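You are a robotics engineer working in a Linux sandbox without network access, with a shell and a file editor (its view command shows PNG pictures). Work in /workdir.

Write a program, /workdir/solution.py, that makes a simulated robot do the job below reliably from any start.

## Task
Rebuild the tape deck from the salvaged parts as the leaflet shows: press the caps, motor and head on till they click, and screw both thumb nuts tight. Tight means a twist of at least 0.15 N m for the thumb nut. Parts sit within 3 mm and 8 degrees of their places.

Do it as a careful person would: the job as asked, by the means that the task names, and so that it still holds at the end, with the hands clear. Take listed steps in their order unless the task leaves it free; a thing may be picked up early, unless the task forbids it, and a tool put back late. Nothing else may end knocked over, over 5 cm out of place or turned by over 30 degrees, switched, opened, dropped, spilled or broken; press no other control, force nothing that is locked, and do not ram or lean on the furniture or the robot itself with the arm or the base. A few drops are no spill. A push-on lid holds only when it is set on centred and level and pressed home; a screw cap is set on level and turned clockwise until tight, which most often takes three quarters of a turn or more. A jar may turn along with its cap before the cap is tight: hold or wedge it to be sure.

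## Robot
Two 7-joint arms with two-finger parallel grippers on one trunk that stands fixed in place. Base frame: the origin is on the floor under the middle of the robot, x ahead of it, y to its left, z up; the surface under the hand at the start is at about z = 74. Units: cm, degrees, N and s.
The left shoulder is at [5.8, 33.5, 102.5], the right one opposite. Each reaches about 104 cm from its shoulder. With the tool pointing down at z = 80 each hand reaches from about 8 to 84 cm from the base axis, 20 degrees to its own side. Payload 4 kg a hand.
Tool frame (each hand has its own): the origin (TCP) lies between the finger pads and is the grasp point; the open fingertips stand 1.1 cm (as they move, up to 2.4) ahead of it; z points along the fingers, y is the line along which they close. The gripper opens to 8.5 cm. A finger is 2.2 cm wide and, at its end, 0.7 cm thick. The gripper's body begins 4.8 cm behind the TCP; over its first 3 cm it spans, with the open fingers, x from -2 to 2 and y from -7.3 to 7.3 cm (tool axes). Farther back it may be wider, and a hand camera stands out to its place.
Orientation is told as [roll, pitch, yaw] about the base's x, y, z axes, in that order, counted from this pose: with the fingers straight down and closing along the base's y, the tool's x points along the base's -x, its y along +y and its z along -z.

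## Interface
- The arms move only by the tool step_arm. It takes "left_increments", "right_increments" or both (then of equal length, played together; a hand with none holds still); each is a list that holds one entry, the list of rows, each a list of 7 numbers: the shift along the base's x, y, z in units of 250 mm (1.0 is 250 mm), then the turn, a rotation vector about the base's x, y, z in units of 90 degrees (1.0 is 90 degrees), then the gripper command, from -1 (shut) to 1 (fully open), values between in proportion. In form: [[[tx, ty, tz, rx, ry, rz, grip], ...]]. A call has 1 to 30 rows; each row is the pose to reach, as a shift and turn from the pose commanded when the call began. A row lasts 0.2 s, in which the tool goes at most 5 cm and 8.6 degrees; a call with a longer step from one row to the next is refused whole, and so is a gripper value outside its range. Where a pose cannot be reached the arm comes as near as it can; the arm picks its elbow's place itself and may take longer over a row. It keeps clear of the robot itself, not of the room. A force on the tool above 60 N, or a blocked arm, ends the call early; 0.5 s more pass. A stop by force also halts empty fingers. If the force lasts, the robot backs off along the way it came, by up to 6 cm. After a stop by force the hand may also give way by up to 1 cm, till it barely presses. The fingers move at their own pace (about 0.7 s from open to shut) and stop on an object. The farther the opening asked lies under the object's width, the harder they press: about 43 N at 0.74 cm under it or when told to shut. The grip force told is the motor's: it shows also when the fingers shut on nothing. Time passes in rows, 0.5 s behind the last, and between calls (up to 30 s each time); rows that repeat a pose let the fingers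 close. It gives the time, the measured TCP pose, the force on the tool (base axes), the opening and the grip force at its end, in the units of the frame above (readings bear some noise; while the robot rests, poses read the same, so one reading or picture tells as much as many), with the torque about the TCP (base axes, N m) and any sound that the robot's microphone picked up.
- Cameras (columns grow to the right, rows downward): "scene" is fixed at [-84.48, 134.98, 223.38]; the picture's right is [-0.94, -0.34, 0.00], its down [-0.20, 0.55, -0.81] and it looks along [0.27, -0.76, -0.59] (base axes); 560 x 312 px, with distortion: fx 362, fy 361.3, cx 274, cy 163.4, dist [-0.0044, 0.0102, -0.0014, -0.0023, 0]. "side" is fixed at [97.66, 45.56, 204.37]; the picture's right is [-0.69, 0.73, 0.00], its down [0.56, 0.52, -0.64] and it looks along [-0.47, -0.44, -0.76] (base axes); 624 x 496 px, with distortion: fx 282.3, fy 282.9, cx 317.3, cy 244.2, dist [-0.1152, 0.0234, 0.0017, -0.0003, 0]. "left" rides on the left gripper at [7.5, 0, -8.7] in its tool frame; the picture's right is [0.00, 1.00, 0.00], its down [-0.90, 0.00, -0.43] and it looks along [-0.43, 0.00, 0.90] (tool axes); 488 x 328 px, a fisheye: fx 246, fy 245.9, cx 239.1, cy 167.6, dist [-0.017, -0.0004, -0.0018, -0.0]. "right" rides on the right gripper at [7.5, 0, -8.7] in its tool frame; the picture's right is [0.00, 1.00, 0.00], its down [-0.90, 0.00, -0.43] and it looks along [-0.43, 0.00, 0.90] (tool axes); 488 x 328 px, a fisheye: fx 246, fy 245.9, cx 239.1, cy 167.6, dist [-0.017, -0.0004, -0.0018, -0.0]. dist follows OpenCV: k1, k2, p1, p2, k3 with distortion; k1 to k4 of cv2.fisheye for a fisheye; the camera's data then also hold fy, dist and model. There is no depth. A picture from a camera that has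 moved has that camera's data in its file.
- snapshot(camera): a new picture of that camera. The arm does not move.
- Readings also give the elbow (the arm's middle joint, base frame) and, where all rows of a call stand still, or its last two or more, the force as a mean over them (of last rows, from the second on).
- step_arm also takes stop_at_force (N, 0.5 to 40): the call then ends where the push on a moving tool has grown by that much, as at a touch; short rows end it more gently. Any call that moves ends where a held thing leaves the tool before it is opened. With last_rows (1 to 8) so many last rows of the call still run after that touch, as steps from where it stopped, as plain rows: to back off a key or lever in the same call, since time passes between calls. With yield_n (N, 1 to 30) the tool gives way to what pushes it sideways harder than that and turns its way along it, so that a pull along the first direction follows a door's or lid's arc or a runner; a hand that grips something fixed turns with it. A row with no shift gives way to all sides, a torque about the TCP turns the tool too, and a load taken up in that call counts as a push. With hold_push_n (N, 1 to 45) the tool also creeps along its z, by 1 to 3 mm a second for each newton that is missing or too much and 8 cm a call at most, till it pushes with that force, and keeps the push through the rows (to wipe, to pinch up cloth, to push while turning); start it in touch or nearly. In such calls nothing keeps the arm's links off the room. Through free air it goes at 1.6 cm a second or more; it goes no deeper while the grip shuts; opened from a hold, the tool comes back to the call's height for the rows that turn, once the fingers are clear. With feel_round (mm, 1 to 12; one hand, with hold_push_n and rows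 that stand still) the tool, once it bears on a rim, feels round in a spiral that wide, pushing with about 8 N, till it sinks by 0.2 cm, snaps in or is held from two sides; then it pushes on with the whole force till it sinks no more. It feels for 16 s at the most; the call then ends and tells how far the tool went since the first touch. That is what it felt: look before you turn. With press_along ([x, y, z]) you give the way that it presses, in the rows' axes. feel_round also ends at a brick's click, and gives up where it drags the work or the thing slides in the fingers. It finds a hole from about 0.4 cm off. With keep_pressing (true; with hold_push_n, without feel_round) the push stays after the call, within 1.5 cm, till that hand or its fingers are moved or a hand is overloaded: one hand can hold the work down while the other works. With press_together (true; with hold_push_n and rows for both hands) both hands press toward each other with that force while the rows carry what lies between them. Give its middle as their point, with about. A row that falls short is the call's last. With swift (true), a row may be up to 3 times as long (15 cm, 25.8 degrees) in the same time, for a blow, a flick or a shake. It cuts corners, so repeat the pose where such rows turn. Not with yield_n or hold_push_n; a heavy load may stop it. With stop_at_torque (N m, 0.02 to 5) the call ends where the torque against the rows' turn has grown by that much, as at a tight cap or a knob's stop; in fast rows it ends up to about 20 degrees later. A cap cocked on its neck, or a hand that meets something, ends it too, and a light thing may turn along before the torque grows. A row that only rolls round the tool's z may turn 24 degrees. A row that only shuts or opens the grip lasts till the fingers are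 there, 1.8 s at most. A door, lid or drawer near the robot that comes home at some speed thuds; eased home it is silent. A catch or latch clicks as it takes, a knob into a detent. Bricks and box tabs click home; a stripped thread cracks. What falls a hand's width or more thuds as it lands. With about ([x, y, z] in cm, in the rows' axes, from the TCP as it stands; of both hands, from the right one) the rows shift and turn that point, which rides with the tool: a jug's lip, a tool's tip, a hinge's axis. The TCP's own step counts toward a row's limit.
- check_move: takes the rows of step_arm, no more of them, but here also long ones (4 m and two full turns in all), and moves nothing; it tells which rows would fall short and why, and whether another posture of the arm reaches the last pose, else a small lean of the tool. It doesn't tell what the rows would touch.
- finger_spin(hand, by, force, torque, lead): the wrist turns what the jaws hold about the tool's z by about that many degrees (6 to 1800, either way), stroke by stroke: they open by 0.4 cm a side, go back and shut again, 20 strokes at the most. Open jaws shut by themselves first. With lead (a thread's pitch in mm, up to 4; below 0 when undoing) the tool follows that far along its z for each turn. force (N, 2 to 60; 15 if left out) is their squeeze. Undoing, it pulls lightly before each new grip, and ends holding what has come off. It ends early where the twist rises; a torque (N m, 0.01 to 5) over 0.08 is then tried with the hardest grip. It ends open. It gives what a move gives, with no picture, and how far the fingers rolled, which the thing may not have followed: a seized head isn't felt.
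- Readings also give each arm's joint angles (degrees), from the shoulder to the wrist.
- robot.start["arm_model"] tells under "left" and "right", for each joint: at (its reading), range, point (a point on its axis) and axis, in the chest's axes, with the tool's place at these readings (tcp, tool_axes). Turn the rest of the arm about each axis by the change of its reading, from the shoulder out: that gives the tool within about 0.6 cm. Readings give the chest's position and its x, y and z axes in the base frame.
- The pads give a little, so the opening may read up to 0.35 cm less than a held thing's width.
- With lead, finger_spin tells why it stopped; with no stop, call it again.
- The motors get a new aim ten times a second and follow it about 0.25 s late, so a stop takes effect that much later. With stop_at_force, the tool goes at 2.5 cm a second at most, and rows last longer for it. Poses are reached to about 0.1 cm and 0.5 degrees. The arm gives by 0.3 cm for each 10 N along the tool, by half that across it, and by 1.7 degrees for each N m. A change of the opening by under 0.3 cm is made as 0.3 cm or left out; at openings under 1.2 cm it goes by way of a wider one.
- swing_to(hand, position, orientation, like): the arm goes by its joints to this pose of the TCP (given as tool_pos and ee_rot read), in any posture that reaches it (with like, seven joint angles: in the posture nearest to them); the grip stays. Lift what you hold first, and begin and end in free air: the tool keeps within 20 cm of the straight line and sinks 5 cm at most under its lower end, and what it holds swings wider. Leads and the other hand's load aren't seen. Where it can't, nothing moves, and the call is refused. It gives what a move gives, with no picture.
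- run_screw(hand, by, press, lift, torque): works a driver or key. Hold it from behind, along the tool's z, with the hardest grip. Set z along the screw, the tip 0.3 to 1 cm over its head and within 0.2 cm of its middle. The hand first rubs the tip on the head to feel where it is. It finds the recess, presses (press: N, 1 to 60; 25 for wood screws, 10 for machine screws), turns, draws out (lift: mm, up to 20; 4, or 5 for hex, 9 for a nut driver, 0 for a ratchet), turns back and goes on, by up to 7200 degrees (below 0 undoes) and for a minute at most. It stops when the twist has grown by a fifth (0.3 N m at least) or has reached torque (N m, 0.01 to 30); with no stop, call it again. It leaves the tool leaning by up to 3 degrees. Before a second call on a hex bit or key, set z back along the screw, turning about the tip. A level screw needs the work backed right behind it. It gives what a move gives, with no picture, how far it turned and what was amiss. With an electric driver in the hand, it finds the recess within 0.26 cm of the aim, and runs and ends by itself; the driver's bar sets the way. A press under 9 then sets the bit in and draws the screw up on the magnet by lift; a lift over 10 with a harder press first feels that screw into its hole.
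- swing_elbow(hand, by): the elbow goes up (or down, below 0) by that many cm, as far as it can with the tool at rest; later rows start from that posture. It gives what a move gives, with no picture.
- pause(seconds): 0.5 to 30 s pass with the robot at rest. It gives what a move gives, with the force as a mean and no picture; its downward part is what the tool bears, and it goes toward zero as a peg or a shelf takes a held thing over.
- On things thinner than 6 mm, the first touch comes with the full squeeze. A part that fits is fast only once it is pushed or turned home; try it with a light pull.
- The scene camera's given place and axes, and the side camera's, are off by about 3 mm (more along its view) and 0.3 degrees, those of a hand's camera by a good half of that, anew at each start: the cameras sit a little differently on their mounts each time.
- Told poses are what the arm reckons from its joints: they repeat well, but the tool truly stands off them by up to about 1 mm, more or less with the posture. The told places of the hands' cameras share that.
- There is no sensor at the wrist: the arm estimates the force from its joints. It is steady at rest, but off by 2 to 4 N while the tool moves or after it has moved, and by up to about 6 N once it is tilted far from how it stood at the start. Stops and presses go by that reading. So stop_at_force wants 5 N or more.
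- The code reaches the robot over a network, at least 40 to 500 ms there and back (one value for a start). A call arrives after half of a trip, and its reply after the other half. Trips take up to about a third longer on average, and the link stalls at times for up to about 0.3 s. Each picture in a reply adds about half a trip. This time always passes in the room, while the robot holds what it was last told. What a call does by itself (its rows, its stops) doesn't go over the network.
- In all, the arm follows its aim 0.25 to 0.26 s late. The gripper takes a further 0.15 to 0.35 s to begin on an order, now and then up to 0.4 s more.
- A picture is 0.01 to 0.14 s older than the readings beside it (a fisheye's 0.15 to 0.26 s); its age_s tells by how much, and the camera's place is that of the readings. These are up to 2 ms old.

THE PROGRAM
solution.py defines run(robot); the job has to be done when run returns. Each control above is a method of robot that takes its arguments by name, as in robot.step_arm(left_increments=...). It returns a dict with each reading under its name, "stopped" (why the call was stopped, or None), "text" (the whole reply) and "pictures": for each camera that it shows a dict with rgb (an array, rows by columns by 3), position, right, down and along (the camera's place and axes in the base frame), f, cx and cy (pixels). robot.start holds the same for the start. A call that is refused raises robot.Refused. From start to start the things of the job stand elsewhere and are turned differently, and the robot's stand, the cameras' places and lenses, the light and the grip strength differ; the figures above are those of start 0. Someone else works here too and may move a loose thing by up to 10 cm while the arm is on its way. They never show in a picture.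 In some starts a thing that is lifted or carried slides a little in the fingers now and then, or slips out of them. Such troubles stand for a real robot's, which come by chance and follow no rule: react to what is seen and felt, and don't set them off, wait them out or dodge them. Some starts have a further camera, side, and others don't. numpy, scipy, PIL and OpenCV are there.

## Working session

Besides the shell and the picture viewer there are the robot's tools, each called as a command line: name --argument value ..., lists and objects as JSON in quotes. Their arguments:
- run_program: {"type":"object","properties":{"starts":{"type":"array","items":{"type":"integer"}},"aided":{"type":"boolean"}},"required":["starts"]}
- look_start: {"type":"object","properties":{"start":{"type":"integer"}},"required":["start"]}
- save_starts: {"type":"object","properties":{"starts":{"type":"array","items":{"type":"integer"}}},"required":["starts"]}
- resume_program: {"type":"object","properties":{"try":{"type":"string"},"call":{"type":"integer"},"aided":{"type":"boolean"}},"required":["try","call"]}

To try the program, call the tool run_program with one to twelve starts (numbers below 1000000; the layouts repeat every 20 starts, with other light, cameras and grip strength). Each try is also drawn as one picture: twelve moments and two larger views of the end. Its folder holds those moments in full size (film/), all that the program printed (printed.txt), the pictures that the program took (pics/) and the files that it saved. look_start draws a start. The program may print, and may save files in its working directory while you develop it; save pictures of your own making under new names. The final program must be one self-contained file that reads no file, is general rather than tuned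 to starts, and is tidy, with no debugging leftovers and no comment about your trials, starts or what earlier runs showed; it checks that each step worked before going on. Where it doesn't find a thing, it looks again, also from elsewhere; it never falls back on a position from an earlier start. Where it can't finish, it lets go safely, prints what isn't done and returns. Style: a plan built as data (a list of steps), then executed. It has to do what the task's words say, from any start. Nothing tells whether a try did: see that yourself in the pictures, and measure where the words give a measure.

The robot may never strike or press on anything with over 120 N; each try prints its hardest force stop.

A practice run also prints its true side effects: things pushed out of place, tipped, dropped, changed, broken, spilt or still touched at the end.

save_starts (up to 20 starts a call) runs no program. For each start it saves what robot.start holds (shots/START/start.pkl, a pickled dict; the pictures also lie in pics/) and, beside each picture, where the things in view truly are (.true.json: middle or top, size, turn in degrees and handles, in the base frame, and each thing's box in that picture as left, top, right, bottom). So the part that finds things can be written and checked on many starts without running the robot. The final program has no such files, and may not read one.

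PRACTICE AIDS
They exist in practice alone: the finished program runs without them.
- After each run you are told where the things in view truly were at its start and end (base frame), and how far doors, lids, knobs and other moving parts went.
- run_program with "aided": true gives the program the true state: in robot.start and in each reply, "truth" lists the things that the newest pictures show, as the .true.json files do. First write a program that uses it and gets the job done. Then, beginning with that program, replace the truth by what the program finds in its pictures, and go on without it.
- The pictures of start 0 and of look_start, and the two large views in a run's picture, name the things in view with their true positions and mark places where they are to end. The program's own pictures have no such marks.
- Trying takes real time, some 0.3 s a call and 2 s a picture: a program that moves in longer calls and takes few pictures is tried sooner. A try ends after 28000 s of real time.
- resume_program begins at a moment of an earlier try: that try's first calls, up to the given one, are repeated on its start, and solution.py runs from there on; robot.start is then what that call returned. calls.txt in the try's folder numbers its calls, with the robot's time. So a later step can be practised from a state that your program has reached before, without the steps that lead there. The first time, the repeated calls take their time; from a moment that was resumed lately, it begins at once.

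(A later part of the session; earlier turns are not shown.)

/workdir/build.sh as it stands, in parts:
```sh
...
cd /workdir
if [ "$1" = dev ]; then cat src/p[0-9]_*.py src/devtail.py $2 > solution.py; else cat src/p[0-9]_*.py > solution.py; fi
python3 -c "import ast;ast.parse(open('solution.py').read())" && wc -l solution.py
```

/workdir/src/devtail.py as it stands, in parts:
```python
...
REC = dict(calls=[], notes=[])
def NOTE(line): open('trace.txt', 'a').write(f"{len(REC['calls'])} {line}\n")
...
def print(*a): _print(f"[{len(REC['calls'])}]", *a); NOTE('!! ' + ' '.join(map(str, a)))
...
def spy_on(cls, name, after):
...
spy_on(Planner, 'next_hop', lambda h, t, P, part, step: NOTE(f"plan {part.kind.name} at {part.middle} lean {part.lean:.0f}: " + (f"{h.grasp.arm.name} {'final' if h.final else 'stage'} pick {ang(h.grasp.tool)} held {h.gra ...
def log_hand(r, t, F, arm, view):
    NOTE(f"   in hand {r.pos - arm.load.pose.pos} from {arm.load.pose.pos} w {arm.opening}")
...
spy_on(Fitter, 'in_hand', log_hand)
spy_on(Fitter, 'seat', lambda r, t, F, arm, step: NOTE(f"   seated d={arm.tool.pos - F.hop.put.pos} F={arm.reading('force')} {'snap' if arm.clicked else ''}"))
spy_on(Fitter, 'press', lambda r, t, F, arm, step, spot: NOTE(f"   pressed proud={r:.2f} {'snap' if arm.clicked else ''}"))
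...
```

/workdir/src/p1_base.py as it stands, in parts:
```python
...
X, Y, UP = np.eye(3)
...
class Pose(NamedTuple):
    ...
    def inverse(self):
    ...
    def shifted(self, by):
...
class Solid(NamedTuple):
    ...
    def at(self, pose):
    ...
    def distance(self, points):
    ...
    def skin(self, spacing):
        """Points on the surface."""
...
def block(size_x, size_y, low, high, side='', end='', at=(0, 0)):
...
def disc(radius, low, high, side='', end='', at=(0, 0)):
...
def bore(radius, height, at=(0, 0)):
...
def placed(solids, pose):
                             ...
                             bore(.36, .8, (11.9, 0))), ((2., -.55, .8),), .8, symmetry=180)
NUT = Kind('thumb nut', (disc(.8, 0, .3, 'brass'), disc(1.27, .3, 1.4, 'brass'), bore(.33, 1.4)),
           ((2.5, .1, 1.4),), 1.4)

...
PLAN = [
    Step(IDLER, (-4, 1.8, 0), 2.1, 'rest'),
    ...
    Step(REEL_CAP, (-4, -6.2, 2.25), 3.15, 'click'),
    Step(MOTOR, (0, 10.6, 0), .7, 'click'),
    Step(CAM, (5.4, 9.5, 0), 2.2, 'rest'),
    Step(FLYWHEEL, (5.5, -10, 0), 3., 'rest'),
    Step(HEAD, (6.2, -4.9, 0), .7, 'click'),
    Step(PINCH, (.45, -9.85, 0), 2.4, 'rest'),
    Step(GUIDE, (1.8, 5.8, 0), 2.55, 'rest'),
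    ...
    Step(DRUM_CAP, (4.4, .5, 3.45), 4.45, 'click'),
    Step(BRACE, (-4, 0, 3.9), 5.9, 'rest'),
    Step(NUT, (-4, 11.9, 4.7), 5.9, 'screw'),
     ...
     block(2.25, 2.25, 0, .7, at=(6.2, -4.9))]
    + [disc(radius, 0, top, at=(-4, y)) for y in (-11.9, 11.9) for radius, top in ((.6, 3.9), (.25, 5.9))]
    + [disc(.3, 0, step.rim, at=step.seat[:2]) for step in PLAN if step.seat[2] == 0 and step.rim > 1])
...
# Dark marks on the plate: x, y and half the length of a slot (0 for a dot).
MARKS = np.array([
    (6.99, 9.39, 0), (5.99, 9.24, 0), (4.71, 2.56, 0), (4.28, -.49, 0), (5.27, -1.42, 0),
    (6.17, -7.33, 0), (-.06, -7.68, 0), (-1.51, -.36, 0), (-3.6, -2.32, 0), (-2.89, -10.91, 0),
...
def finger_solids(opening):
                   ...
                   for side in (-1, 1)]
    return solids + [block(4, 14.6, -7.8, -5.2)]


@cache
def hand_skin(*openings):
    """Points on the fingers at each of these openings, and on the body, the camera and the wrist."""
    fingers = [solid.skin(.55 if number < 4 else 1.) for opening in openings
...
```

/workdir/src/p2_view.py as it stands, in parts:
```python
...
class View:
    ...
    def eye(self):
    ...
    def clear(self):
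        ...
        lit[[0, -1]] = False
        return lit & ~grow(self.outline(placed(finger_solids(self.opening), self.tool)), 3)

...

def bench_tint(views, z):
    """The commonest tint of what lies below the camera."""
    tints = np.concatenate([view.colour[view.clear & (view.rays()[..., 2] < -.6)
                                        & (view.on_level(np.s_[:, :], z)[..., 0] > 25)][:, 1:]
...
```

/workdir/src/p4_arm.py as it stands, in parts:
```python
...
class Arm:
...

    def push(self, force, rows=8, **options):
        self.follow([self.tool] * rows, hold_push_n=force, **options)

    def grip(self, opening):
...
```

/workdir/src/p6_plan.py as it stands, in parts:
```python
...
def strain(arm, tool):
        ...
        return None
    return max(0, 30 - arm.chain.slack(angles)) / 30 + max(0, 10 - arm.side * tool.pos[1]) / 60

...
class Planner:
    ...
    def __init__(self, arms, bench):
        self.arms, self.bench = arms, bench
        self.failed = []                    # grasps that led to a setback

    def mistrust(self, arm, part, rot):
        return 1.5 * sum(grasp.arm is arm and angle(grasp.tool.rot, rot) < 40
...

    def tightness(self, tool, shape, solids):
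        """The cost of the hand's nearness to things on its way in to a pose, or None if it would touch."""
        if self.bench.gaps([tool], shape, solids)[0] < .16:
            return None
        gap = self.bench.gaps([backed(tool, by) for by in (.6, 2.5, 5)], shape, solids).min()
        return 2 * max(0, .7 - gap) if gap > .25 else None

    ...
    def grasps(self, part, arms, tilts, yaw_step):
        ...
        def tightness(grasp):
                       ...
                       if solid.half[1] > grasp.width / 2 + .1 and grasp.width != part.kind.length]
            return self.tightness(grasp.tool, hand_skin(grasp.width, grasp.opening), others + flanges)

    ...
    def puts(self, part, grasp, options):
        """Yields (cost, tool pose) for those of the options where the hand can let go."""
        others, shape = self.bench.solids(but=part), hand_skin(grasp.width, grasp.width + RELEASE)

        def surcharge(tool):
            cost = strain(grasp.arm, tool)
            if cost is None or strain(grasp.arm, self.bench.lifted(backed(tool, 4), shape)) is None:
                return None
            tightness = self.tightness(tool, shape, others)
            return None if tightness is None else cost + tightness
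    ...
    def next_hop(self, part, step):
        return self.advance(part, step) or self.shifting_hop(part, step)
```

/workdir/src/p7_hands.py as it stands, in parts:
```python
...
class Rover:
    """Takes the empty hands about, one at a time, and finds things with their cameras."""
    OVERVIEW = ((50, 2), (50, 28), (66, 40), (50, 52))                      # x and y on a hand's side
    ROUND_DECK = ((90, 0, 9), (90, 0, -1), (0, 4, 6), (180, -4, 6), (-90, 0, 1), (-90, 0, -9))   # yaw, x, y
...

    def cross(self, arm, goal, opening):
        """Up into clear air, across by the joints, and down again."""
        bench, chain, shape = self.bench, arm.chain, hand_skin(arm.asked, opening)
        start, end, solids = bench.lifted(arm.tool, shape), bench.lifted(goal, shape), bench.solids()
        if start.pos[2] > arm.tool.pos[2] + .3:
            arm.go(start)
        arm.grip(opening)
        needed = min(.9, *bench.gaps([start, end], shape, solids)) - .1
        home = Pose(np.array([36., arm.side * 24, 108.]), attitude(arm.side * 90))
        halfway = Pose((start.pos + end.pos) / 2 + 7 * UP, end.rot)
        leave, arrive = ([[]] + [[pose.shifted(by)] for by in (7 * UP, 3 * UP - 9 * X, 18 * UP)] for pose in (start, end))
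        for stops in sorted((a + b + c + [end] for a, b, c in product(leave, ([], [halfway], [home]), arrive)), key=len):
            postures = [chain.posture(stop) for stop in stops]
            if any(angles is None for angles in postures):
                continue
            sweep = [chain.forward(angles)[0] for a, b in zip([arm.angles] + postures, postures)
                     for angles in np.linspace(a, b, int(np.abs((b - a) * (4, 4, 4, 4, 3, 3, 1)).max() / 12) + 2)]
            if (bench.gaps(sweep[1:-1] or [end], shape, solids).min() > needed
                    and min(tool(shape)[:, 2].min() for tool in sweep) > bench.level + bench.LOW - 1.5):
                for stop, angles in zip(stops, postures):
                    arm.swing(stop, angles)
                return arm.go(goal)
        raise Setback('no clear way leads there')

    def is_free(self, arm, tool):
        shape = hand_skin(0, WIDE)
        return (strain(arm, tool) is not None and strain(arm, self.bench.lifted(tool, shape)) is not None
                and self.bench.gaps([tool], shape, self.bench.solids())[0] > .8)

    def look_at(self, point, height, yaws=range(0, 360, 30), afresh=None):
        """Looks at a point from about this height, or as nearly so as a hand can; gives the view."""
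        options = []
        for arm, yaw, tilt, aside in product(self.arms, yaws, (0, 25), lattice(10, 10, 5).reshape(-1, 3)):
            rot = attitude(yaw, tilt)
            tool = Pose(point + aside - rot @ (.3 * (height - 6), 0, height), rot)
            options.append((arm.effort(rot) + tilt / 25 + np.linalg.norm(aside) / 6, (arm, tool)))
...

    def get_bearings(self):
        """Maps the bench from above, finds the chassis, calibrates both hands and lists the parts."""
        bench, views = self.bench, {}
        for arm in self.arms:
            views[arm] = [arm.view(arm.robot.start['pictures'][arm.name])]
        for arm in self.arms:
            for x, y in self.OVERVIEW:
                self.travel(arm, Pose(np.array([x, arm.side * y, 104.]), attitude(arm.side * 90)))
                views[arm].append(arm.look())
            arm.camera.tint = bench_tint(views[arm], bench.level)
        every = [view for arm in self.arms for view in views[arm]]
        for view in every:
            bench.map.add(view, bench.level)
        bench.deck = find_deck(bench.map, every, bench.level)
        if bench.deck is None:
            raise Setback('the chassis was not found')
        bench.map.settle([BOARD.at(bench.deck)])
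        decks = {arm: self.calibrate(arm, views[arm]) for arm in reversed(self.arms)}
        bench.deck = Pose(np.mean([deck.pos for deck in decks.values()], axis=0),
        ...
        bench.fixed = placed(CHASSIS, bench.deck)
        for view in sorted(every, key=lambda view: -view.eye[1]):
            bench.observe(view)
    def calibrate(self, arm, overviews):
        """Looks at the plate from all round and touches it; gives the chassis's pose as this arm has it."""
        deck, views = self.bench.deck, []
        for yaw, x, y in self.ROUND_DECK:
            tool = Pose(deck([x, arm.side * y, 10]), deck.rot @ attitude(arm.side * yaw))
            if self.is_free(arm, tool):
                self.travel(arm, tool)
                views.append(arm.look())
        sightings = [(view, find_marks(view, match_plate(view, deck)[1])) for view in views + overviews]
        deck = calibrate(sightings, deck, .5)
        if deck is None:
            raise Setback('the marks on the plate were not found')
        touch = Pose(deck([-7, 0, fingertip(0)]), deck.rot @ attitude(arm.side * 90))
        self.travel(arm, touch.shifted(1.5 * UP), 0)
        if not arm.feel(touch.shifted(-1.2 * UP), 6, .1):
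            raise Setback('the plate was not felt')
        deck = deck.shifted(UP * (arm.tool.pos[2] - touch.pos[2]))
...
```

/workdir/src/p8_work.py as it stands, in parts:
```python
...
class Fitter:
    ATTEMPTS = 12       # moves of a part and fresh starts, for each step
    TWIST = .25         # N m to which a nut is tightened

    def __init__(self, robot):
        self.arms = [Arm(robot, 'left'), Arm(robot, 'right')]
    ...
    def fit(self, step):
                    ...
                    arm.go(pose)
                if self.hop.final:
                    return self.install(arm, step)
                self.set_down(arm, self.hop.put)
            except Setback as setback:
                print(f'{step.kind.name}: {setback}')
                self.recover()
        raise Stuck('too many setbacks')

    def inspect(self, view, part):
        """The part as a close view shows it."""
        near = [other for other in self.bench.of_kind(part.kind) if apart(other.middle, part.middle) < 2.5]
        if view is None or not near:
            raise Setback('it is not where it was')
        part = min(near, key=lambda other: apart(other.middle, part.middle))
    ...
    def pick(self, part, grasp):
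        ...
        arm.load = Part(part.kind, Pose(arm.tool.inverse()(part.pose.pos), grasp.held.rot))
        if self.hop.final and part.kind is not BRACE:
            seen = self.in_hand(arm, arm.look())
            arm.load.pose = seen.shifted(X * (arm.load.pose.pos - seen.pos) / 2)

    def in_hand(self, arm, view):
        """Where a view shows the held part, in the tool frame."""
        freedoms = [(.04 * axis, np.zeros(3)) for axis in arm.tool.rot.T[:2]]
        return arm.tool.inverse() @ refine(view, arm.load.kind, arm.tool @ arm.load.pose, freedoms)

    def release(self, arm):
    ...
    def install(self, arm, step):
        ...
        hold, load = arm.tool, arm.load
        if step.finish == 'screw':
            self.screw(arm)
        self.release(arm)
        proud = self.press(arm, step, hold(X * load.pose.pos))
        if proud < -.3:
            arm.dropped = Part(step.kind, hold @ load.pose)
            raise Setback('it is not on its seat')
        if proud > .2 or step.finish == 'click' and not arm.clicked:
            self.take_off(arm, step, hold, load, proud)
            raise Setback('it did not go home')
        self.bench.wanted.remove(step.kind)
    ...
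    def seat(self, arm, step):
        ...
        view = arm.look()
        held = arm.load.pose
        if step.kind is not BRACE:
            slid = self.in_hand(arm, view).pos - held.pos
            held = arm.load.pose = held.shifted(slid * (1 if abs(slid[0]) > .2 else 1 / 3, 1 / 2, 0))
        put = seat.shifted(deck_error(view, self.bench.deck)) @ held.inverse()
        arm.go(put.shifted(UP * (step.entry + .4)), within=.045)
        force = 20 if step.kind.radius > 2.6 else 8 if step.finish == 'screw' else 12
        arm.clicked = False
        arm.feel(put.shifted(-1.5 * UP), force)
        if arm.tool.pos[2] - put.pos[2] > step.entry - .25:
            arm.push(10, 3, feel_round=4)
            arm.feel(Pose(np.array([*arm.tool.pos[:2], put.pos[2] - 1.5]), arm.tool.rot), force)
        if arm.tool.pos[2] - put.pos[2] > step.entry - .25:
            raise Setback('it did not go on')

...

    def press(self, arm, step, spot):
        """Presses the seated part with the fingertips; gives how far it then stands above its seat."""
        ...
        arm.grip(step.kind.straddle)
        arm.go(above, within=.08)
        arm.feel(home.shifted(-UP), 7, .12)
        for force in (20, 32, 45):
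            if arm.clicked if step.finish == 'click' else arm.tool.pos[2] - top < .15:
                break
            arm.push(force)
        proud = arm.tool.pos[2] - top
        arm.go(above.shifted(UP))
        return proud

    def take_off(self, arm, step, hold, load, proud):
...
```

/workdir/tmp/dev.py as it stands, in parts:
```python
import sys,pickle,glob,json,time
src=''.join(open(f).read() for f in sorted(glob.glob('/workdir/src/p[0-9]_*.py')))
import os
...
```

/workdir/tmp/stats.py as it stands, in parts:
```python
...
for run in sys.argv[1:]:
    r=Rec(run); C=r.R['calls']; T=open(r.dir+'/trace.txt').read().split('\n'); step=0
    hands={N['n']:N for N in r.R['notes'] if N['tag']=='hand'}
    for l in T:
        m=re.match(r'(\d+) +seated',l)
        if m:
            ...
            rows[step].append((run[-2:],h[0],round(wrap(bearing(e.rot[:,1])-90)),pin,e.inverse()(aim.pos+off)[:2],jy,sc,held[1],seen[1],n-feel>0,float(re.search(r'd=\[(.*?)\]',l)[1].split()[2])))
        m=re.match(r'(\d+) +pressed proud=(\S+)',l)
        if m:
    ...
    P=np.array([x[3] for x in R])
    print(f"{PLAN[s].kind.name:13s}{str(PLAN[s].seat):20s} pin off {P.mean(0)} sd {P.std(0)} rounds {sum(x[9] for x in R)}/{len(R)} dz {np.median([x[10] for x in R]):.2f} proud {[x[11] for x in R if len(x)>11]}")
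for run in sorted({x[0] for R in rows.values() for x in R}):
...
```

```bash
cd /workdir && cp -r src src_bak_017 && cat > tmp/ed.py <<'E'
import sys
def sub(f,a,b,n=1):
    p='/workdir/src/'+f; s=open(p).read()
    assert s.count(a)>=1,(f,a)
    assert n==0 or s.count(a)==n,(f,a,s.count(a))
    open(p,'w').write(s.replace(a,b))
E
cat > tmp/e1.py <<'E'
from ed import sub
f='p1_base.py'
sub(f,'11.9','11.8',0)
sub(f,"(-4, 0, 3.9), 5.9","(-4, 0, 4.), 5.9")
sub(f,"11.8, 4.7), 5.9","11.8, 4.8), 5.9",2)
sub(f,"((.6, 3.9), (.25, 5.9))","((.6, 4.), (.25, 5.9))")
sub(f,"""disc(1.27, .3, 1.4, 'brass'), bore(.33, 1.4)),
           ((2.5, .1, 1.4),), 1.4)""","""disc(1.27, .3, 1.5, 'brass'), bore(.33, 1.5)),
           ((2.5, .1, 1.5),), 1.5)""")
sub(f,'(0, 10.6','(0, 10.5',2)
sub(f,'(6.2, -4.9','(6.2, -4.8',2)
sub(f,'(5.5, -10, 0)','(5.6, -10, 0)')
sub(f,'(.45, -9.85, 0)','(.45, -9.8, 0)')
s=open('/workdir/src/'+f).read()
i=s.index('@cache\ndef hand_skin')
s=s[:i]+'''BODY = [block(4, 14.6, -7.8, -5.2), block(7.4, 5, -11.5, -7.2, at=(6, 0)), disc(4.2, -11.5, -7.8)]
WRIST = disc(4.9, -37, -11.5)


@cache
def hand_skin(*openings):
    """Points on the fingers at each of these openings, and on the body, the camera and the wrist."""
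    fingers = [solid.skin(.55 if number < 4 else 1.) for opening in openings
               for number, solid in enumerate(finger_solids(opening))]
    return np.concatenate(fingers + [solid.skin(1.1) for solid in BODY] + [WRIST.skin(1.5)])
'''
open('/workdir/src/'+f,'w').write(s)
sub(f,"    return solids + [block(4, 14.6, -7.8, -5.2)]\n","    return solids\n")
f='p2_view.py'
sub(f,"placed(finger_solids(self.opening), self.tool)","placed(finger_solids(self.opening) + BODY[:1], self.tool)")
sub(f,'''

def bench_tint(''','''
    def jaw_middle(self):
        """How far along the tool's y the fingers have closed off centre, by their mirror line."""
        step, slack = .03, 20
        flank = lattice(1.5, self.opening / 2 + 1.8, step)[..., ::-1] + (1.1, 0, -1.5)
        edges = np.abs(cv2.Sobel(self.sample(self.colour[..., 0], self.tool(flank)), cv2.CV_32F, 1, 0))
        scores = cv2.matchTemplate(edges, edges[:, ::-1][:, slack:-slack].copy(), cv2.TM_CCOEFF_NORMED)[0]
        return (np.argmax(scores) - slack) * step / 2


def bench_tint(''')
f='p6_plan.py'
sub(f,'''    def tightness(self, tool, shape, solids):
        """The cost of the hand's nearness to things on its way in to a pose, or None if it would touch."""
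        if self.bench.gaps([tool], shape, solids)[0] < .16:
            return None
''','''    def tightness(self, tool, openings, solids):
        """The cost of the hand's nearness to things on its way in to a pose, or None if it would touch."""
        shape = hand_skin(*openings)
        if self.bench.gaps([tool], shape, solids)[0] < .16:
            return None
        pins = tool.inverse()([solid.pose(UP * solid.half[2]) for solid in solids if solid.half[0] < .7])
        if any(solid.distance(pins).min() < .6 for solid in finger_solids(openings[1])[4:] + BODY + [WRIST]):
            return None
''')
sub(f,"self.tightness(grasp.tool, hand_skin(grasp.width, grasp.opening), others + flanges)","self.tightness(grasp.tool, (grasp.width, grasp.opening), others + flanges)")
sub(f,"others, shape = self.bench.solids(but=part), hand_skin(grasp.width, grasp.width + RELEASE)","others, openings = self.bench.solids(but=part), (grasp.width, grasp.width + RELEASE)")
sub(f,"self.bench.lifted(backed(tool, 4), shape)) is None","self.bench.lifted(backed(tool, 4), hand_skin(*openings))) is None")
sub(f,"tightness = self.tightness(tool, shape, others)","tightness = self.tightness(tool, openings, others)")
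f='p4_arm.py'
sub(f,'''    def push(self, force, rows=8, **options):
        self.follow([self.tool] * rows, hold_push_n=force, **options)
''','''    def push(self, force, aside=0., rows=8, **options):
        self.follow([self.tool.shifted(aside)] * rows, hold_push_n=force, **options)
''')
f='p8_work.py'
sub(f,'''        if self.hop.final and part.kind is not BRACE:
            seen = self.in_hand(arm, arm.look())
            arm.load.pose = seen.shifted(X * (arm.load.pose.pos - seen.pos) / 2)

    def in_hand(self, arm, view):
        """Where a view shows the held part, in the tool frame."""
        freedoms = [(.04 * axis, np.zeros(3)) for axis in arm.tool.rot.T[:2]]
        return arm.tool.inverse() @ refine(view, arm.load.kind, arm.tool @ arm.load.pose, freedoms)
''','''        if self.hop.final:
            self.check_hold(arm, arm.look(), 1 / 2)

    @staticmethod
    def check_hold(arm, view, weight):
        """Corrects where the part sits in the jaws by a view; a clear slide counts in full."""
        held = arm.load.pose.shifted(Y * (view.jaw_middle() - arm.load.pose.pos))
        if arm.load.kind is not BRACE:
            seen = refine(view, arm.load.kind, arm.tool @ held, [(.04 * arm.tool.rot[:, 0], np.zeros(3))])
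            slide = arm.tool.inverse()(seen.pos) - held.pos
            held = held.shifted(slide * (1 if abs(slide[0]) > .2 else weight))
        arm.load.pose = held
''')
sub(f,'''        held = arm.load.pose
        if step.kind is not BRACE:
            slid = self.in_hand(arm, view).pos - held.pos
            held = arm.load.pose = held.shifted(slid * (1 if abs(slid[0]) > .2 else 1 / 3, 1 / 2, 0))
        put = seat.shifted(deck_error(view, self.bench.deck)) @ held.inverse()
''','''        self.check_hold(arm, view, 1 / 3)
        put = seat.shifted(deck_error(view, self.bench.deck)) @ arm.load.pose.inverse()
''')
sub(f,'''        arm.clicked = False
        arm.feel(put.shifted(-1.5 * UP), force)
        if arm.tool.pos[2] - put.pos[2] > step.entry - .25:
            arm.push(10, 3, feel_round=4)
            arm.feel(Pose(np.array([*arm.tool.pos[:2], put.pos[2] - 1.5]), arm.tool.rot), force)
        if arm.tool.pos[2] - put.pos[2] > step.entry - .25:
''','''        entered = put.pos[2] + step.entry - min(.25, step.entry / 5)
        arm.clicked = False
        arm.feel(put.shifted(-1.5 * UP), force)
        if arm.tool.pos[2] > entered:
            arm.push(10, rows=3, feel_round=4)
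            arm.feel(Pose(np.array([*arm.tool.pos[:2], put.pos[2] - 1.5]), arm.tool.rot), force)
        if arm.tool.pos[2] > entered:
''')
sub(f,'''        arm.go(above, within=.08)
        arm.feel(home.shifted(-UP), 7, .12)
        for force in (20, 32, 45):
            if arm.clicked if step.finish == 'click' else arm.tool.pos[2] - top < .15:
                break
            arm.push(force)
        proud = arm.tool.pos[2] - top
        arm.go(above.shifted(UP))
        return proud
''','''
        def gauge():
            arm.go(above, within=.08)
            arm.feel(home.shifted(-UP), 7, .12)
            return arm.tool.pos[2] - top

        def is_home():
            return arm.clicked if step.finish == 'click' else arm.tool.pos[2] - top < .15

        proud = gauge()
        if proud > -.3 and not is_home():
            for force in self.PUSHES:
                arm.push(force, aside=1.3 * (home.pos - arm.tool.pos) * (1, 1, 0))
                if is_home():
                    break
            proud = gauge()
        arm.go(above.shifted(UP))
        return proud
''')
sub(f,'''    TWIST = .25         # N m to which a nut is tightened
''','''    TWIST = .25         # N m to which a nut is tightened
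    PUSHES = (15, 22, 30, 38, 45, 45)
''')
sub(f,'''        if step.finish == 'screw':
            arm.command('finger_spin', hand=arm.name, by=-1800, force=30, lead=-1.)
        arm.grip(0)
''','''        if step.finish == 'screw':
            self.unscrew(arm)
        arm.grip(0)
''')
sub(f,'''    def press(self''','''    def unscrew(self, arm):
        for _ in range(5):
            arm.command('finger_spin', hand=arm.name, by=-1440, force=30, lead=-1.)
            if arm.opening < self.hop.grasp.width + .3:
                return
        raise Stuck('it neither goes home nor comes off')

    def press(self''')
f='p7_hands.py'
sub(f,'''    def get_bearings(self):
        """Maps the bench from above, finds the chassis, calibrates both hands and lists the parts."""
        bench, views = self.bench, {}
        for arm in self.arms:
            views[arm] = [arm.view(arm.robot.start['pictures'][arm.name])]
        for arm in self.arms:
            for x, y in self.OVERVIEW:
                self.travel(arm, Pose(np.array([x, arm.side * y, 104.]), attitude(arm.side * 90)))
                views[arm].append(arm.look())
            arm.camera.tint = bench_tint(views[arm], bench.level)
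        every = [view for arm in self.arms for view in views[arm]]
        for view in every:
            bench.map.add(view, bench.level)
        bench.deck = find_deck(bench.map, every, bench.level)
        if bench.deck is None:
            raise Setback('the chassis was not found')
        bench.map.settle([BOARD.at(bench.deck)])
''','''    def survey(self):
        """Maps the bench from above till the chassis is found; gives each arm's views."""
        bench = self.bench
        views = {arm: [arm.view(arm.robot.start['pictures'][arm.name])] for arm in self.arms}
        for aside in (0 * X, -9 * X, 6 * X + 8 * Y):
            for arm in self.arms:
                for place in self.OVERVIEW + aside:
                    self.travel(arm, Pose(place * (1, arm.side, 1), attitude(arm.side * 90)))
                    views[arm].append(arm.look())
                arm.camera.tint = bench_tint(views[arm], bench.level)
                for view in views[arm]:
                    bench.map.add(view, bench.level)
            bench.deck = find_deck(bench.map, sum(views.values(), []), bench.level)
            if bench.deck:
                bench.map.settle([BOARD.at(bench.deck)])
                return views
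        raise Stuck('the chassis was not found')

    def get_bearings(self):
        """Finds the chassis, calibrates both hands on it and lists the parts."""
        bench, views = self.bench, self.survey()
''')
sub(f,"for view in sorted(every, key=lambda view: -view.eye[1]):","for view in sorted(sum(views.values(), []), key=lambda view: -view.eye[1]):")
sub(f,"OVERVIEW = ((50, 2), (50, 28), (66, 40), (50, 52))                      # x and y on a hand's side","OVERVIEW = np.array([(50, 2, 104), (50, 28, 104), (66, 40, 104), (50, 52, 104)])   # for the left hand")
sub(f,'''        deck, views = self.bench.deck, []
        for yaw, x, y in self.ROUND_DECK:
            tool = Pose(deck([x, arm.side * y, 10]), deck.rot @ attitude(arm.side * yaw))
            if self.is_free(arm, tool):
                self.travel(arm, tool)
                views.append(arm.look())
        sightings = [(view, find_marks(view, match_plate(view, deck)[1])) for view in views + overviews]
        deck = calibrate(sightings, deck, .5)
        if deck is None:
            raise Setback('the marks on the plate were not found')
''','''        guess, views = self.bench.deck, list(overviews)
        for height in (10, 13, 16):
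            for yaw, x, y in self.ROUND_DECK:
                tool = Pose(guess([x, arm.side * y, height]), guess.rot @ attitude(arm.side * yaw))
                if self.is_free(arm, tool):
                    self.travel(arm, tool)
                    views.append(arm.look())
            sightings = [(view, find_marks(view, match_plate(view, guess)[1])) for view in views]
            if deck := calibrate(sightings, guess, .5):
                break
        else:
            raise Stuck('the marks on the plate were not found')
''')
sub(f,"raise Setback('the plate was not felt')","raise Stuck('the plate was not felt')")
f='devtail.py'
s=open('/workdir/src/'+f).read()
i=s.index('def log_hand'); j=s.index("spy_on(Fitter, 'seat'")
s=s[:i]+'''_check = Fitter.check_hold
def log_hand(arm, view, weight):
    old = arm.load.pose; _check(arm, view, weight); r = arm.load.pose
    if abs(r.pos[0] - old.pos[0]) > .05 or weight < .4: NOTE(f"   in hand {r.pos} from {old.pos} w {arm.opening}")
    REC['notes'].append(dict(tag='hand', n=len(REC['calls']), kind=arm.load.kind.name, arm=arm.name, held=tuple(old), seen=tuple(r)))
Fitter.check_hold = staticmethod(log_hand)
'''+s[j:]
open('/workdir/src/'+f,'w').write(s)
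E
cd tmp && python3 e1.py && cd .. && ./build.sh dev && cd tmp && cat > q.py <<'E'
from dev import *
import re,collections
rows=collections.defaultdict(list)
class A: pass
for run in ['017_start%d'%s for s in (0,6,11,15,16,3)]:
    r=Rec(run); C=r.R['calls']; T=open(r.dir+'/trace.txt').read().split('\n'); step=0
    hands={N['n']:N for N in r.R['notes'] if N['tag']=='hand'}; KN={k.name:k for k in KINDS}
    for l in T:
        m=re.match(r'(\d+) +seated',l)
        if m and step!=16:
            n=int(m[1]); nv=max(k for k in r.views if k<=n); v=r.views[nv]; h=v.h
            ng=max(k for k in hands if k<nv); g=hands[ng]; a=A(); a.load=Part(KN[g['kind']],Pose(*g['held'])); xs=[a.load.pose.pos[0]]
            for k,w in ((ng,.5),(nv,1/3)):
                a.tool=r.views[k].tool=r.views[k].tool; Fitter.check_hold(a,r.views[k],w); xs.append(a.load.pose.pos[0])
            end=toolpose(C[n-1][2],h).shifted(r.arms[h].offset); st=PLAN[step]; de=deck_error(v,r.deck)
            rows[step].append(np.r_[r.deck.inverse()(end(a.load.pose.pos*(1,1,0))-de)[:2]-st.seat[:2],np.diff(xs)*(2,3)])
        m=re.match(r'(\d+) +pressed proud=(\S+)',l)
        if m and not any('did not go home' in x or 'not on its seat' in x for x in T[T.index(l):T.index(l)+3]): step+=1
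for s,R in sorted(rows.items()):
    R=np.array(R); print(f"{PLAN[s].kind.name:13s}",len(R),np.median(R,0),R.std(0))
E
OMP_NUM_THREADS=1 python3 q.py; (OMP_NUM_THREADS=1 python3 simplan.py - 0 1 2 3 4 5 6 7 8 9 > a.txt & OMP_NUM_THREADS=1 python3 simplan.py - 10 11 12 14 15 16 17 18 19 > b.txt; wait; cat a.txt b.txt | grep -v extra| cut -c1-250)
```

```text
1782 solution.py
idler gear    6 [-0.02 -0.04  0.02  0.02] [0.03 0.03 0.04 0.02]
idler gear    6 [-0.02 -0.03  0.03  0.01] [0.02 0.03 0.02 0.03]
reel table    6 [-0.01 -0.02  0.03  0.01] [0.02 0.02 0.02 0.03]
reel table    6 [-0.06 -0.03  0.02 -0.02] [0.02 0.03 0.01 0.02]
reel cap      6 [-0.01 -0.04  0.02 -0.01] [0.04 0.02 0.04 0.04]
reel cap      6 [-0.03 -0.05  0.02 -0.  ] [0.05 0.03 0.03 0.03]
motor         6 [-0.04 -0.    0.01 -0.03] [0.08 0.06 0.04 0.07]
cam gear      6 [-0.02 -0.02 -0.05 -0.03] [0.01 0.01 0.04 0.03]
flywheel      6 [-0.04 -0.01  0.    0.01] [0.02 0.03 0.03 0.04]
audio head    7 [-0.04 -0.01 -0.01  0.  ] [0.09 0.06 0.04 0.04]
pinch roller  6 [-0.03 -0.02  0.    0.04] [0.04 0.03 0.02 0.04]
guide roller  6 [ 0.01 -0.01 -0.01 -0.  ] [0.04 0.01 0.03 0.03]
guide roller  6 [-0.    0.02 -0.01  0.  ] [0.02 0.02 0.04 0.03]
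lower drum    6 [ 0.01 -0.03  0.03 -0.04] [0.04 0.07 0.02 0.04]
upper drum    6 [-0.01  0.01 -0.   -0.01] [0.04 0.03 0.01 0.04]
drum cap      6 [-0.02 -0.02  0.03 -0.05] [0.04 0.03 0.06 0.04]
thumb nut     6 [-0.04 -0.06  0.07 -0.01] [0.05 0.04 0.03 0.07]
thumb nut     4 [-0.08 -0.01  0.07  0.05] [0.05 0.06 0.04 0.01]
0 None L L L L L L l^L L R rr^R R L R L rL L L rL R 20s worst 6
1 None L L L lL L lL l^L L R rr^R R L rR R R R L L L 28s worst 7
2 None L L L L L L l^L MISSING cam gear R rr^R R R R R R R L R R 13s worst 2
3 None L L L lL L L l^L lL rR r^R R L L R R R L R R 21s worst 3
4 None lL L L L lL L motor:[short [55.51 26.52 78.89] -> [57.26 33.44 78.89] [-17.89  41.02 -17.56 119.56 -93.27   9.89 -41.92] [55.51 26.52 78.89] (-40, -30, 0) -> [53.21 28.44 82.08] (-40, -30, 0)]l^L L R r^R R L R R R R L R R 22s worst 5
5 None L L L L L L motor:ll^[no clear way leads there [69.48 39.72 86.22] (120, 65, 0) -> [72.15 35.1  83.42] (135, 0, 0)]L L R r^R rR R R R R R L L R 16s worst 2
6 None lL lL L L L L motor:ll^[no clear way leads there [63.48 30.35 86.17] (100, 65, 0) -> [64.41 25.1  83.37] (100, 0, 0)]L L R rr^R R rR R R R L L R rR 24s worst 4
7 None L L L L L L ll^L L L r^R R R R R rR rR L R R 17s worst 2
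8 None L L L L L L l^L L rR r^R R R R R R R L R R 13s worst 3
9 None L L L L L L l^L L R rr^R R R R R R R L R R 14s worst 2
10 None L lL L L L lL l^L L R rr^R R L R rL rL L L rL R 19s worst 6
11 None L L L L L L motor:NONE[68.92 15.48] lean 90 head 60 L R r^R R R R R R R L R R 14s worst 3
12 None L L L L L L ll^L L R r^R R L R rL rL rL L L R 14s worst 3
14 None L L L L L L ll^L L R l^L R L R R R R L R R 15s worst 4
15 None L lL L L L L ll^L L R rr^R R R R R R R L R R 24s worst 8
16 None L L L L L L l^L MISSING cam gear R l^L R R R R R R L R R 12s worst 2
17 None L L L L L L r^R L R r^R R R R R rR rR L R R 19s worst 3
18 None L L L lL R R r^L L R l^L R R R R R R L R rR 14s worst 2
19 None L L L L L R l^L L R rr^R R R R R R R L R R 15s worst 4
```

```bash
cd /workdir/tmp && python3 - <<'E'
import re,numpy as np
p='/workdir/src/p1_base.py'; s=open(p).read()
i=s.index('MARKS = np.array(['); j=s.index('])',i)+2
M=eval(s[i+8:j]); M[:,:2]+=.02
def f(v):
    t=('%.3f'%v).rstrip('0').rstrip('.'); return re.sub(r'^(-?)0\.',r'\1.',t)
items=['(%s, %s, %s)'%tuple(map(f,m)) for m in M]
lines=[];cur='    '
for it in items:
    if len(cur)+len(it)>104: lines.append(cur.rstrip()); cur='    '
    cur+=it+', '
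lines.append(cur[:-2]+'])')
s=s[:i]+'MARKS = np.array([\n'+'\n'.join(lines)+s[j:]; open(p,'w').write(s); print('\n'.join(lines))
E
for s in 5 11 4; do OMP_NUM_THREADS=1 python3 simplan.py - $s | grep -i "^motor\|extra" | cut -c1-200; done
```

```text
    (7.01, 9.41, 0), (6.01, 9.26, 0), (4.73, 2.58, 0), (4.3, -.47, 0), (5.29, -1.4, 0), (6.19, -7.31, 0),
    (-.04, -7.66, 0), (-1.49, -.34, 0), (-3.58, -2.3, 0), (-2.87, -10.89, 0), (-4.28, -9.11, 0),
    (-6.56, 4.31, 0), (6.79, 7.05, .375), (3.07, 5.32, .375), (-.19, 3.34, .375), (-2.44, 5, .375),
    (2.44, -4.78, .375), (1.41, -3.67, .375), (.63, -5, .375), (.92, -8.76, .375), (-1.77, -9.46, .375),
    (-5.37, -4.48, .375), (-5.9, 6.72, .375)])
motor [62.82 20.11 75.29] left (-180, 15, 0) [-1.71  0.    1.17] -> (-120, 15, 0) [66.92 34.72 76.84] False
motor [67.15 35.1  75.29] left (-120, -25, 0) [-1.61  0.    2.63] -> (120, 65, 0) [71.29 36.58 76.61] False
motor [72.15 35.1  75.84] left (135, 0, 0) [0.   0.   3.38] -> (135, 0, 0) [47.12 15.6  80.02] True
motor [56.21 25.93 75.26] left (-40, -30, 0) [-1.54  0.    2.77] -> (-80, 60, 0) [57.26 33.44 76.72] False
motor [56.98 35.05 75.81] left (-80, 0, 0) [0.   0.   3.38] -> (-60, 0, 0) [61.98 10.55 79.99] True
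```

```bash
cd /workdir/tmp && cat > q.py <<'E'
from simplan import *
import _all
r,B,T=world(5); arms=[FakeArm(a) for a in r.arms.values()]; a=arms[0]; Rv=Rover(arms,B)
a._tool=Pose(np.array([69.48,39.72,86.22]),attitude(120,65)); a._q=a.chain.posture(a._tool); a.asked=4; print(a._q)
goal=Pose(np.array([72.15,35.1,83.42]),attitude(135)); shape=hand_skin(4,4); end=B.lifted(goal,shape); print(end.pos,a.chain.posture(end))
for stop in (end,end.shifted(7*UP),a._tool.shifted(7*UP),a._tool.shifted(3*UP-9*X),Pose(np.array([36.,24,108.]),attitude(90))):
    b=a.chain.posture(stop)
    if b is None: print('none'); continue
    sw=[a.chain.forward(q)[0] for q in np.linspace(a._q,b,12)]
    print(b,B.gaps(sw,shape,B.solids()),min(t(shape)[:,2].min() for t in sw))
r,B,T=world(11); arms=[FakeArm(a) for a in r.arms.values()]; P=Planner(arms,B)
m=B.of_kind(MOTOR)[0]; print(m.middle,B.deck.pos,[(p.kind.name,p.middle[:2]) for p in B.parts if apart(p.middle,m.middle)<12], B.map.at(B.map.room,m.middle))
for st in PLAN[:6]:
    p=sorted(B.of_kind(st.kind),key=lambda p:p.seen_from+apart(p.middle,B.deck.pos))[0]; B.parts.remove(p); B.fixed=placed(st.kind.solids,P.seat_poses(st)[0])+B.fixed
for c,g in islice(P.grasps(m,arms,(0,15,30,45,-15,-30,-25,60),90),12): print(round(c,2),g.arm.name,ang(g.tool),g.held.pos,g.width)
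E
OMP_NUM_THREADS=1 python3 q.py
```

```text
[-32.2   61.75   0.    75.65 -71.01  73.28 135.06]
[72.15 35.1  86.49] [-1.94 57.87  0.   45.84  0.   76.3  46.94]
[-1.94 57.87  0.   45.84  0.   76.3  46.94] [1. 1. 1. 1. 1. 1. 1. 1. 1. 1. 1. 1.] 79.33542499264396
[-1.94 55.74  0.   37.45  0.   86.8  46.94] [1. 1. 1. 1. 1. 1. 1. 1. 1. 1. 1. 1.] 82.95467040509917
[-32.24  54.87   0.    75.68 -69.17  75.63 128.36] [1. 1. 1. 1. 1. 1. 1. 1. 1. 1. 1. 1.] 84.27437623820792
[-37.6   52.23   0.    93.55 -69.45  73.61 144.47] [1. 1. 1. 1. 1. 1. 1. 1. 1. 1. 1. 1.] 84.27437623820792
[16.45  0.51  0.   99.81 -0.01 79.68 73.55] [1. 1. 1. 1. 1. 1. 1. 1. 1. 1. 1. 1.] 84.27437623820792
[68.92 15.48 75.27] [57.16  5.13 76.62] [('motor', array([68.92, 15.48]))] 4.6476746
```

```bash
cd /workdir/tmp && cat > q.py <<'E'
from simplan import *
import _all
r,B,T=world(11); arms=[FakeArm(a) for a in r.arms.values()]; P=Planner(arms,B)
m=B.of_kind(MOTOR)[0]
for st in PLAN[:6]:
    p=sorted(B.of_kind(st.kind),key=lambda p:p.seen_from+apart(p.middle,B.deck.pos))[0]; B.parts.remove(p); B.fixed=placed(st.kind.solids,P.seat_poses(st)[0])+B.fixed
oth=B.solids(but=m); head=bearing(m.pose.rot[:,1])-90
for yaw in head+np.arange(0,360,90):
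  for tilt in (-30,-15,0,15,30,45,60):
    best=None
    for c,w,t in P.holds(m,attitude(yaw,tilt)):
        sh=hand_skin(w,w+.9); g=B.gaps([t],sh,oth)[0]; g2=B.gaps([backed(t,b) for b in (.6,2.5,5)],sh,oth).min()
        if best is None or min(g,g2)>min(best[:2]): best=(g,g2,B.gaps([t],sh,[])[0],t,w)
    if best: print(round(yaw),tilt,np.array(best[:3]),[strain(a,best[3]) for a in arms],P.tightness(best[3],(best[4],best[4]+.9),oth))
print([t for t in T if 'motor' in t['name']][:1])
E
OMP_NUM_THREADS=1 python3 q.py; grep -n motor ../runs/017_start11/trace.txt
```

```text
60 -30 [-0.28 -0.1   0.62] [0.0, np.float64(0.4195348482133595)] None
60 -15 [-0.31  0.01  0.  ] [0.0, np.float64(1.1426208229935244)] None
60 0 [-0.3  -0.13 -0.3 ] [0.0, None] None
60 15 [-0.75 -0.75 -0.75] [0.0, None] None
60 30 [-1. -1. -1.] [np.float64(0.37517450787367373), None] None
60 45 [-1. -1. -1.] [None, None] None
60 60 [-1. -1. -1.] [None, None] None
150 -30 [-1. -1. -1.] [None, None] None
150 -15 [-1. -1. -1.] [None, None] None
150 0 [-0.75 -0.5  -0.75] [0.0, None] None
150 15 [0.1  0.25 0.75] [0.0, None] None
150 30 [0.07 0.11 0.79] [None, None] None
150 45 [-0.07 -0.01  0.58] [np.float64(0.6349588632588488), None] None
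150 60 [-0.39 -0.4   0.75] [None, None] None
240 -30 [-1. -1. -1.] [np.float64(0.3772359070283973), None] None
240 -15 [-0.75 -0.75 -0.75] [0.0, None] None
240 0 [-0.3  -0.13 -0.3 ] [0.0, None] None
240 15 [-0.31  0.01  0.  ] [0.0, np.float64(1.143796144943998)] None
240 30 [-0.28 -0.1   0.62] [0.0, np.float64(0.4195348482133595)] None
240 45 [-0.25 -0.18  0.79] [0.0, np.float64(0.409749281259064)] None
240 60 [-0.45 -0.49  0.78] [0.0, np.float64(0.6537756071459204)] None
330 -30 [0.07 0.11 0.79] [None, None] None
330 -15 [0.1  0.25 0.75] [np.float64(0.43585928918291567), None] None
330 0 [-0.2   0.05 -0.2 ] [np.float64(0.683848838234592), None] None
330 15 [-0.5 -0.5 -0.5] [None, None] None
330 30 [-1. -1. -1.] [None, None] None
330 45 [-1. -1. -1.] [None, None] None
330 60 [-1. -1. -1.] [None, None] None
[{'name': 'loading motor', 'centre': [68.7, 15.2, 75.2], 'size': [2.5, 2.5, 3.6], 'yaw': 68.0, 'tilt': 90, 'foot_top_z': [74.0, 76.5], 'box': [147, 290, 157, 299]}]
40:224 plan motor at [68.73 15.39 75.29] lean 90: left stage pick (-180, 15) held [-1.71  0.    1.17] open 4.0 put (120, 15) [54.44 33.02 76.84] cruise 80.4 2.0s
41:229 plan motor at [68.86 15.38 75.29] lean 90: left stage pick (158, 15) held [-0.7   1.8   1.49] open 4.5 put (98, 15) [54.71 32.35 76.88] cruise 80.4 3.8s
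42:242 plan motor at [54.62 32.62 75.29] lean 90: left stage pick (-172, -25) held [-1.61 -0.    2.63] open 4.0 put (88, 65) [54.72 34.34 76.61] cruise 79.0 0.5s
43:248 plan motor at [54.86 32.95 75.29] lean 90: left stage pick (-172, -25) held [-1.61  0.    2.63] open 4.0 put (88, 65) [54.71 34.34 76.61] cruise 79.0 0.5s
44:257 plan motor at [54.75 32.63 75.84] lean 0: left final pick (89, 0) held [0.   0.   3.38] open 4.0 put (120, 0) [57.16 15.73 80.02] cruise 86.3 0.1s
45:263 plan motor at [54.8  32.67 75.84] lean 0: left final pick (90, 0) held [0.   0.   3.38] open 4.0 put (120, 0) [57.16 15.73 80.02] cruise 86.3 0.1s
```

```bash
cd /workdir/tmp && cat > e2.py <<'E'
from ed import sub
f='p7_hands.py'
s=open('/workdir/src/'+f).read()
i=s.index('    def cross('); j=s.index('    def is_free')
s=s[:i]+'''    def cross(self, arm, goal, opening):
        """Up into clear air, across by the joints, and down again."""
        shape = hand_skin(arm.asked, opening)
        start = self.bench.lifted(arm.tool, shape)
        for rise in (0, 5, 10):
            if start.pos[2] + rise > arm.tool.pos[2] + .3:
                arm.go(start.shifted(rise * UP))
            arm.grip(opening)
            if swings := self.clear_way(arm, self.bench.lifted(goal, shape), shape):
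                for stop, angles in swings:
                    arm.swing(stop, angles)
                return arm.go(goal)
        raise Setback('no clear way leads there')

    def clear_way(self, arm, end, shape):
        """The fewest swings, as (pose, posture), that lead to a pose and keep the hand high, or None."""
        bench, chain, start, solids = self.bench, arm.chain, arm.tool, self.bench.solids()
        needed = min(.9, *bench.gaps([start, end], shape, solids)) - .1
        home = Pose(np.array([36., arm.side * 24, 108.]), attitude(arm.side * 90))
        halfway = Pose((start.pos + end.pos) / 2 + 7 * UP, end.rot)
        leave, arrive = ([[]] + [[pose.shifted(by)] for by in (7 * UP, 3 * UP - 9 * X, 18 * UP)]
                         for pose in (start, end))
        ways = [a + b + c + [end] for a, b, c in product(leave, ([], [halfway], [home]), arrive)]
        for stops in sorted(ways, key=len):
            postures = [chain.posture(stop) for stop in stops]
            if any(angles is None for angles in postures):
                continue
            sweep = [chain.forward(angles)[0] for a, b in zip([arm.angles] + postures, postures)
                     for angles in np.linspace(a, b, int(np.abs((b - a) * (4, 4, 4, 4, 3, 3, 1)).max() / 12) + 2)]
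            if (min(tool(shape)[:, 2].min() for tool in sweep) > bench.level + bench.LOW - 1.5
                    and bench.gaps(sweep[1:-1] or [end], shape, solids).min() > needed):
                return list(zip(stops, postures))
        return None

'''+s[j:]
open('/workdir/src/'+f,'w').write(s)
f='p6_plan.py'
sub(f,"    return max(0, 30 - arm.chain.slack(angles)) / 30 + max(0, 10 - arm.side * tool.pos[1]) / 60",
"    ease = min(arm.chain.slack(angles), 2 * (abs(angles[5]) - 17))\n    return max(0, 30 - ease) / 30 + max(0, 10 - arm.side * tool.pos[1]) / 60")
sub(f,"        self.failed = []                    # grasps that led to a setback\n","        self.failed = []                    # grasps that led to a setback\n        self.margin = 0.                    # by which the hand is to clear things\n")
sub(f,"solids)[0] < .16:","solids)[0] < self.margin:")
sub(f,"if gap > .25 else None","if gap > self.margin + .09 else None")
sub(f,'''        return self.advance(part, step) or self.shifting_hop(part, step)
''','''        for self.margin in (.16, 0.):
            if hop := self.advance(part, step) or self.shifting_hop(part, step):
                return hop
        return None
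''')
E
python3 e2.py; (OMP_NUM_THREADS=1 python3 simplan.py - 4 5 6 11 > a.txt;  OMP_NUM_THREADS=1 python3 simplan.py 100 0 1 2 3 4 5 6 7 >> a.txt ) & OMP_NUM_THREADS=1 python3 simplan.py 100 8 9 10 11 12 14 15 16 17 18 19 > b.txt; wait; cat a.txt b.txt | grep -v extra| cut -c1-330
```

```text
4 None lL L L L lL R motor:[short [55.51 26.52 78.89] -> [57.26 33.44 78.89] [-17.56  40.94 -17.09 119.57 -93.19  10.2  -42.09] [55.51 26.52 78.89] (-40, -30, 0) -> [53.21 28.44 82.08] (-40, -30, 0)]l^L L R r^R R L R R R R L R R 22s worst 5
5 None L L L L L R ll^L L R r^R rR R L L R R L L L 18s worst 3
6 None lL lL L L L L ll^L L R rr^R R rR R R R R L R rR 27s worst 4
11 None L L L L L L ll^L L R r^R R R R R R R L R R 18s worst 7
0 100 L L lL L L L ll^L L R l^L R L R L rL L L rL R 20s worst 5
1 101 L L L L L lL l^L L rR r^R R R rR R R R L L L 19s worst 4
8 108 L lL L L L L r^L L R r^R R R R R R R L R R 16s worst 3
9 109 L L L L L L l^L L R r^R R R R R R R L R R 16s worst 3
10 110 L lL L L L lL ll^L L R rr^R R L R rL rL L L L R 25s worst 4
11 111 L L L L L L ll^L L R r^R R R R R R R L L R 15s worst 7
12 112 L L L L L L ll^L L rR r^R R L R rL rL rL L L R 18s worst 3
14 114 lL L L L L L l^L L R r^R R L L R R R L L R 16s worst 5
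15 115 L lL L L L L rl^L L R rr^R R R R R R R L R R 17s worst 2
16 116 L L L L L L ll^L MISSING cam gear R rr^R R L R R R L L R R 17s worst 2
17 117 L L L L L L ll^L L L r^R rR R R R R rR L R R 15s worst 2
18 118 L L R lL L L l^L L R rr^R R R R R R R L R rR 17s worst 3
19 119 L L L L L lL l^L L R r^R R R R R L R L R R 13s worst 3Traceback (most recent call last):
  File "/workdir/tmp/simplan.py", line 61, in <module>
    for s in map(int,sys.argv[2:]): simulate(s,None if seed is None else seed+s,len(sys.argv)==3)
                                    ~~~~~~~~^^^^^^^^^^^^^^^^^^^^^^^^^^^^^^^^^^^^^^^^^^^^^^^^^^^^^
  File "/workdir/tmp/simplan.py", line 48, in simulate
    Rv.travel(a,g.stand_off,g.opening); a.go(g.tool); a.grip(g.width)
    ~~~~~~~~~^^^^^^^^^^^^^^^^^^^^^^^^^
  File "/workdir/tmp/_all.py", line 1351, in travel
    self.cross(arm, goal, opening)
    ~~~~~~~~~~^^^^^^^^^^^^^^^^^^^^
  File "/workdir/tmp/_all.py", line 1363, in cross
    arm.go(start.shifted(rise * UP))
    ~~~~~~^^^^^^^^^^^^^^^^^^^^^^^^^^
  File "/workdir/tmp/simplan.py", line 13, in go
    q=s.chain.trace(s._q,line(s._tool,goal,stride)); del s.chain.is_sound
  File "/workdir/tmp/_all.py", line 860, in trace
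    angles = self.solve(angles, pose)
  File "/workdir/tmp/_all.py", line 835, in solve
    tool, points, axes = self.forward(angles)
                         ~~~~~~~~~~~~^^^^^^^^
  File "/workdir/tmp/_all.py", line 815, in forward
    for point, axis, change in zip(self.points, self.axes, angles - self.zero):
                                                           ~~~~~~~^~~~~~~~~~~
TypeError: unsupported operand type(s) for -: 'NoneType' and 'float'
```

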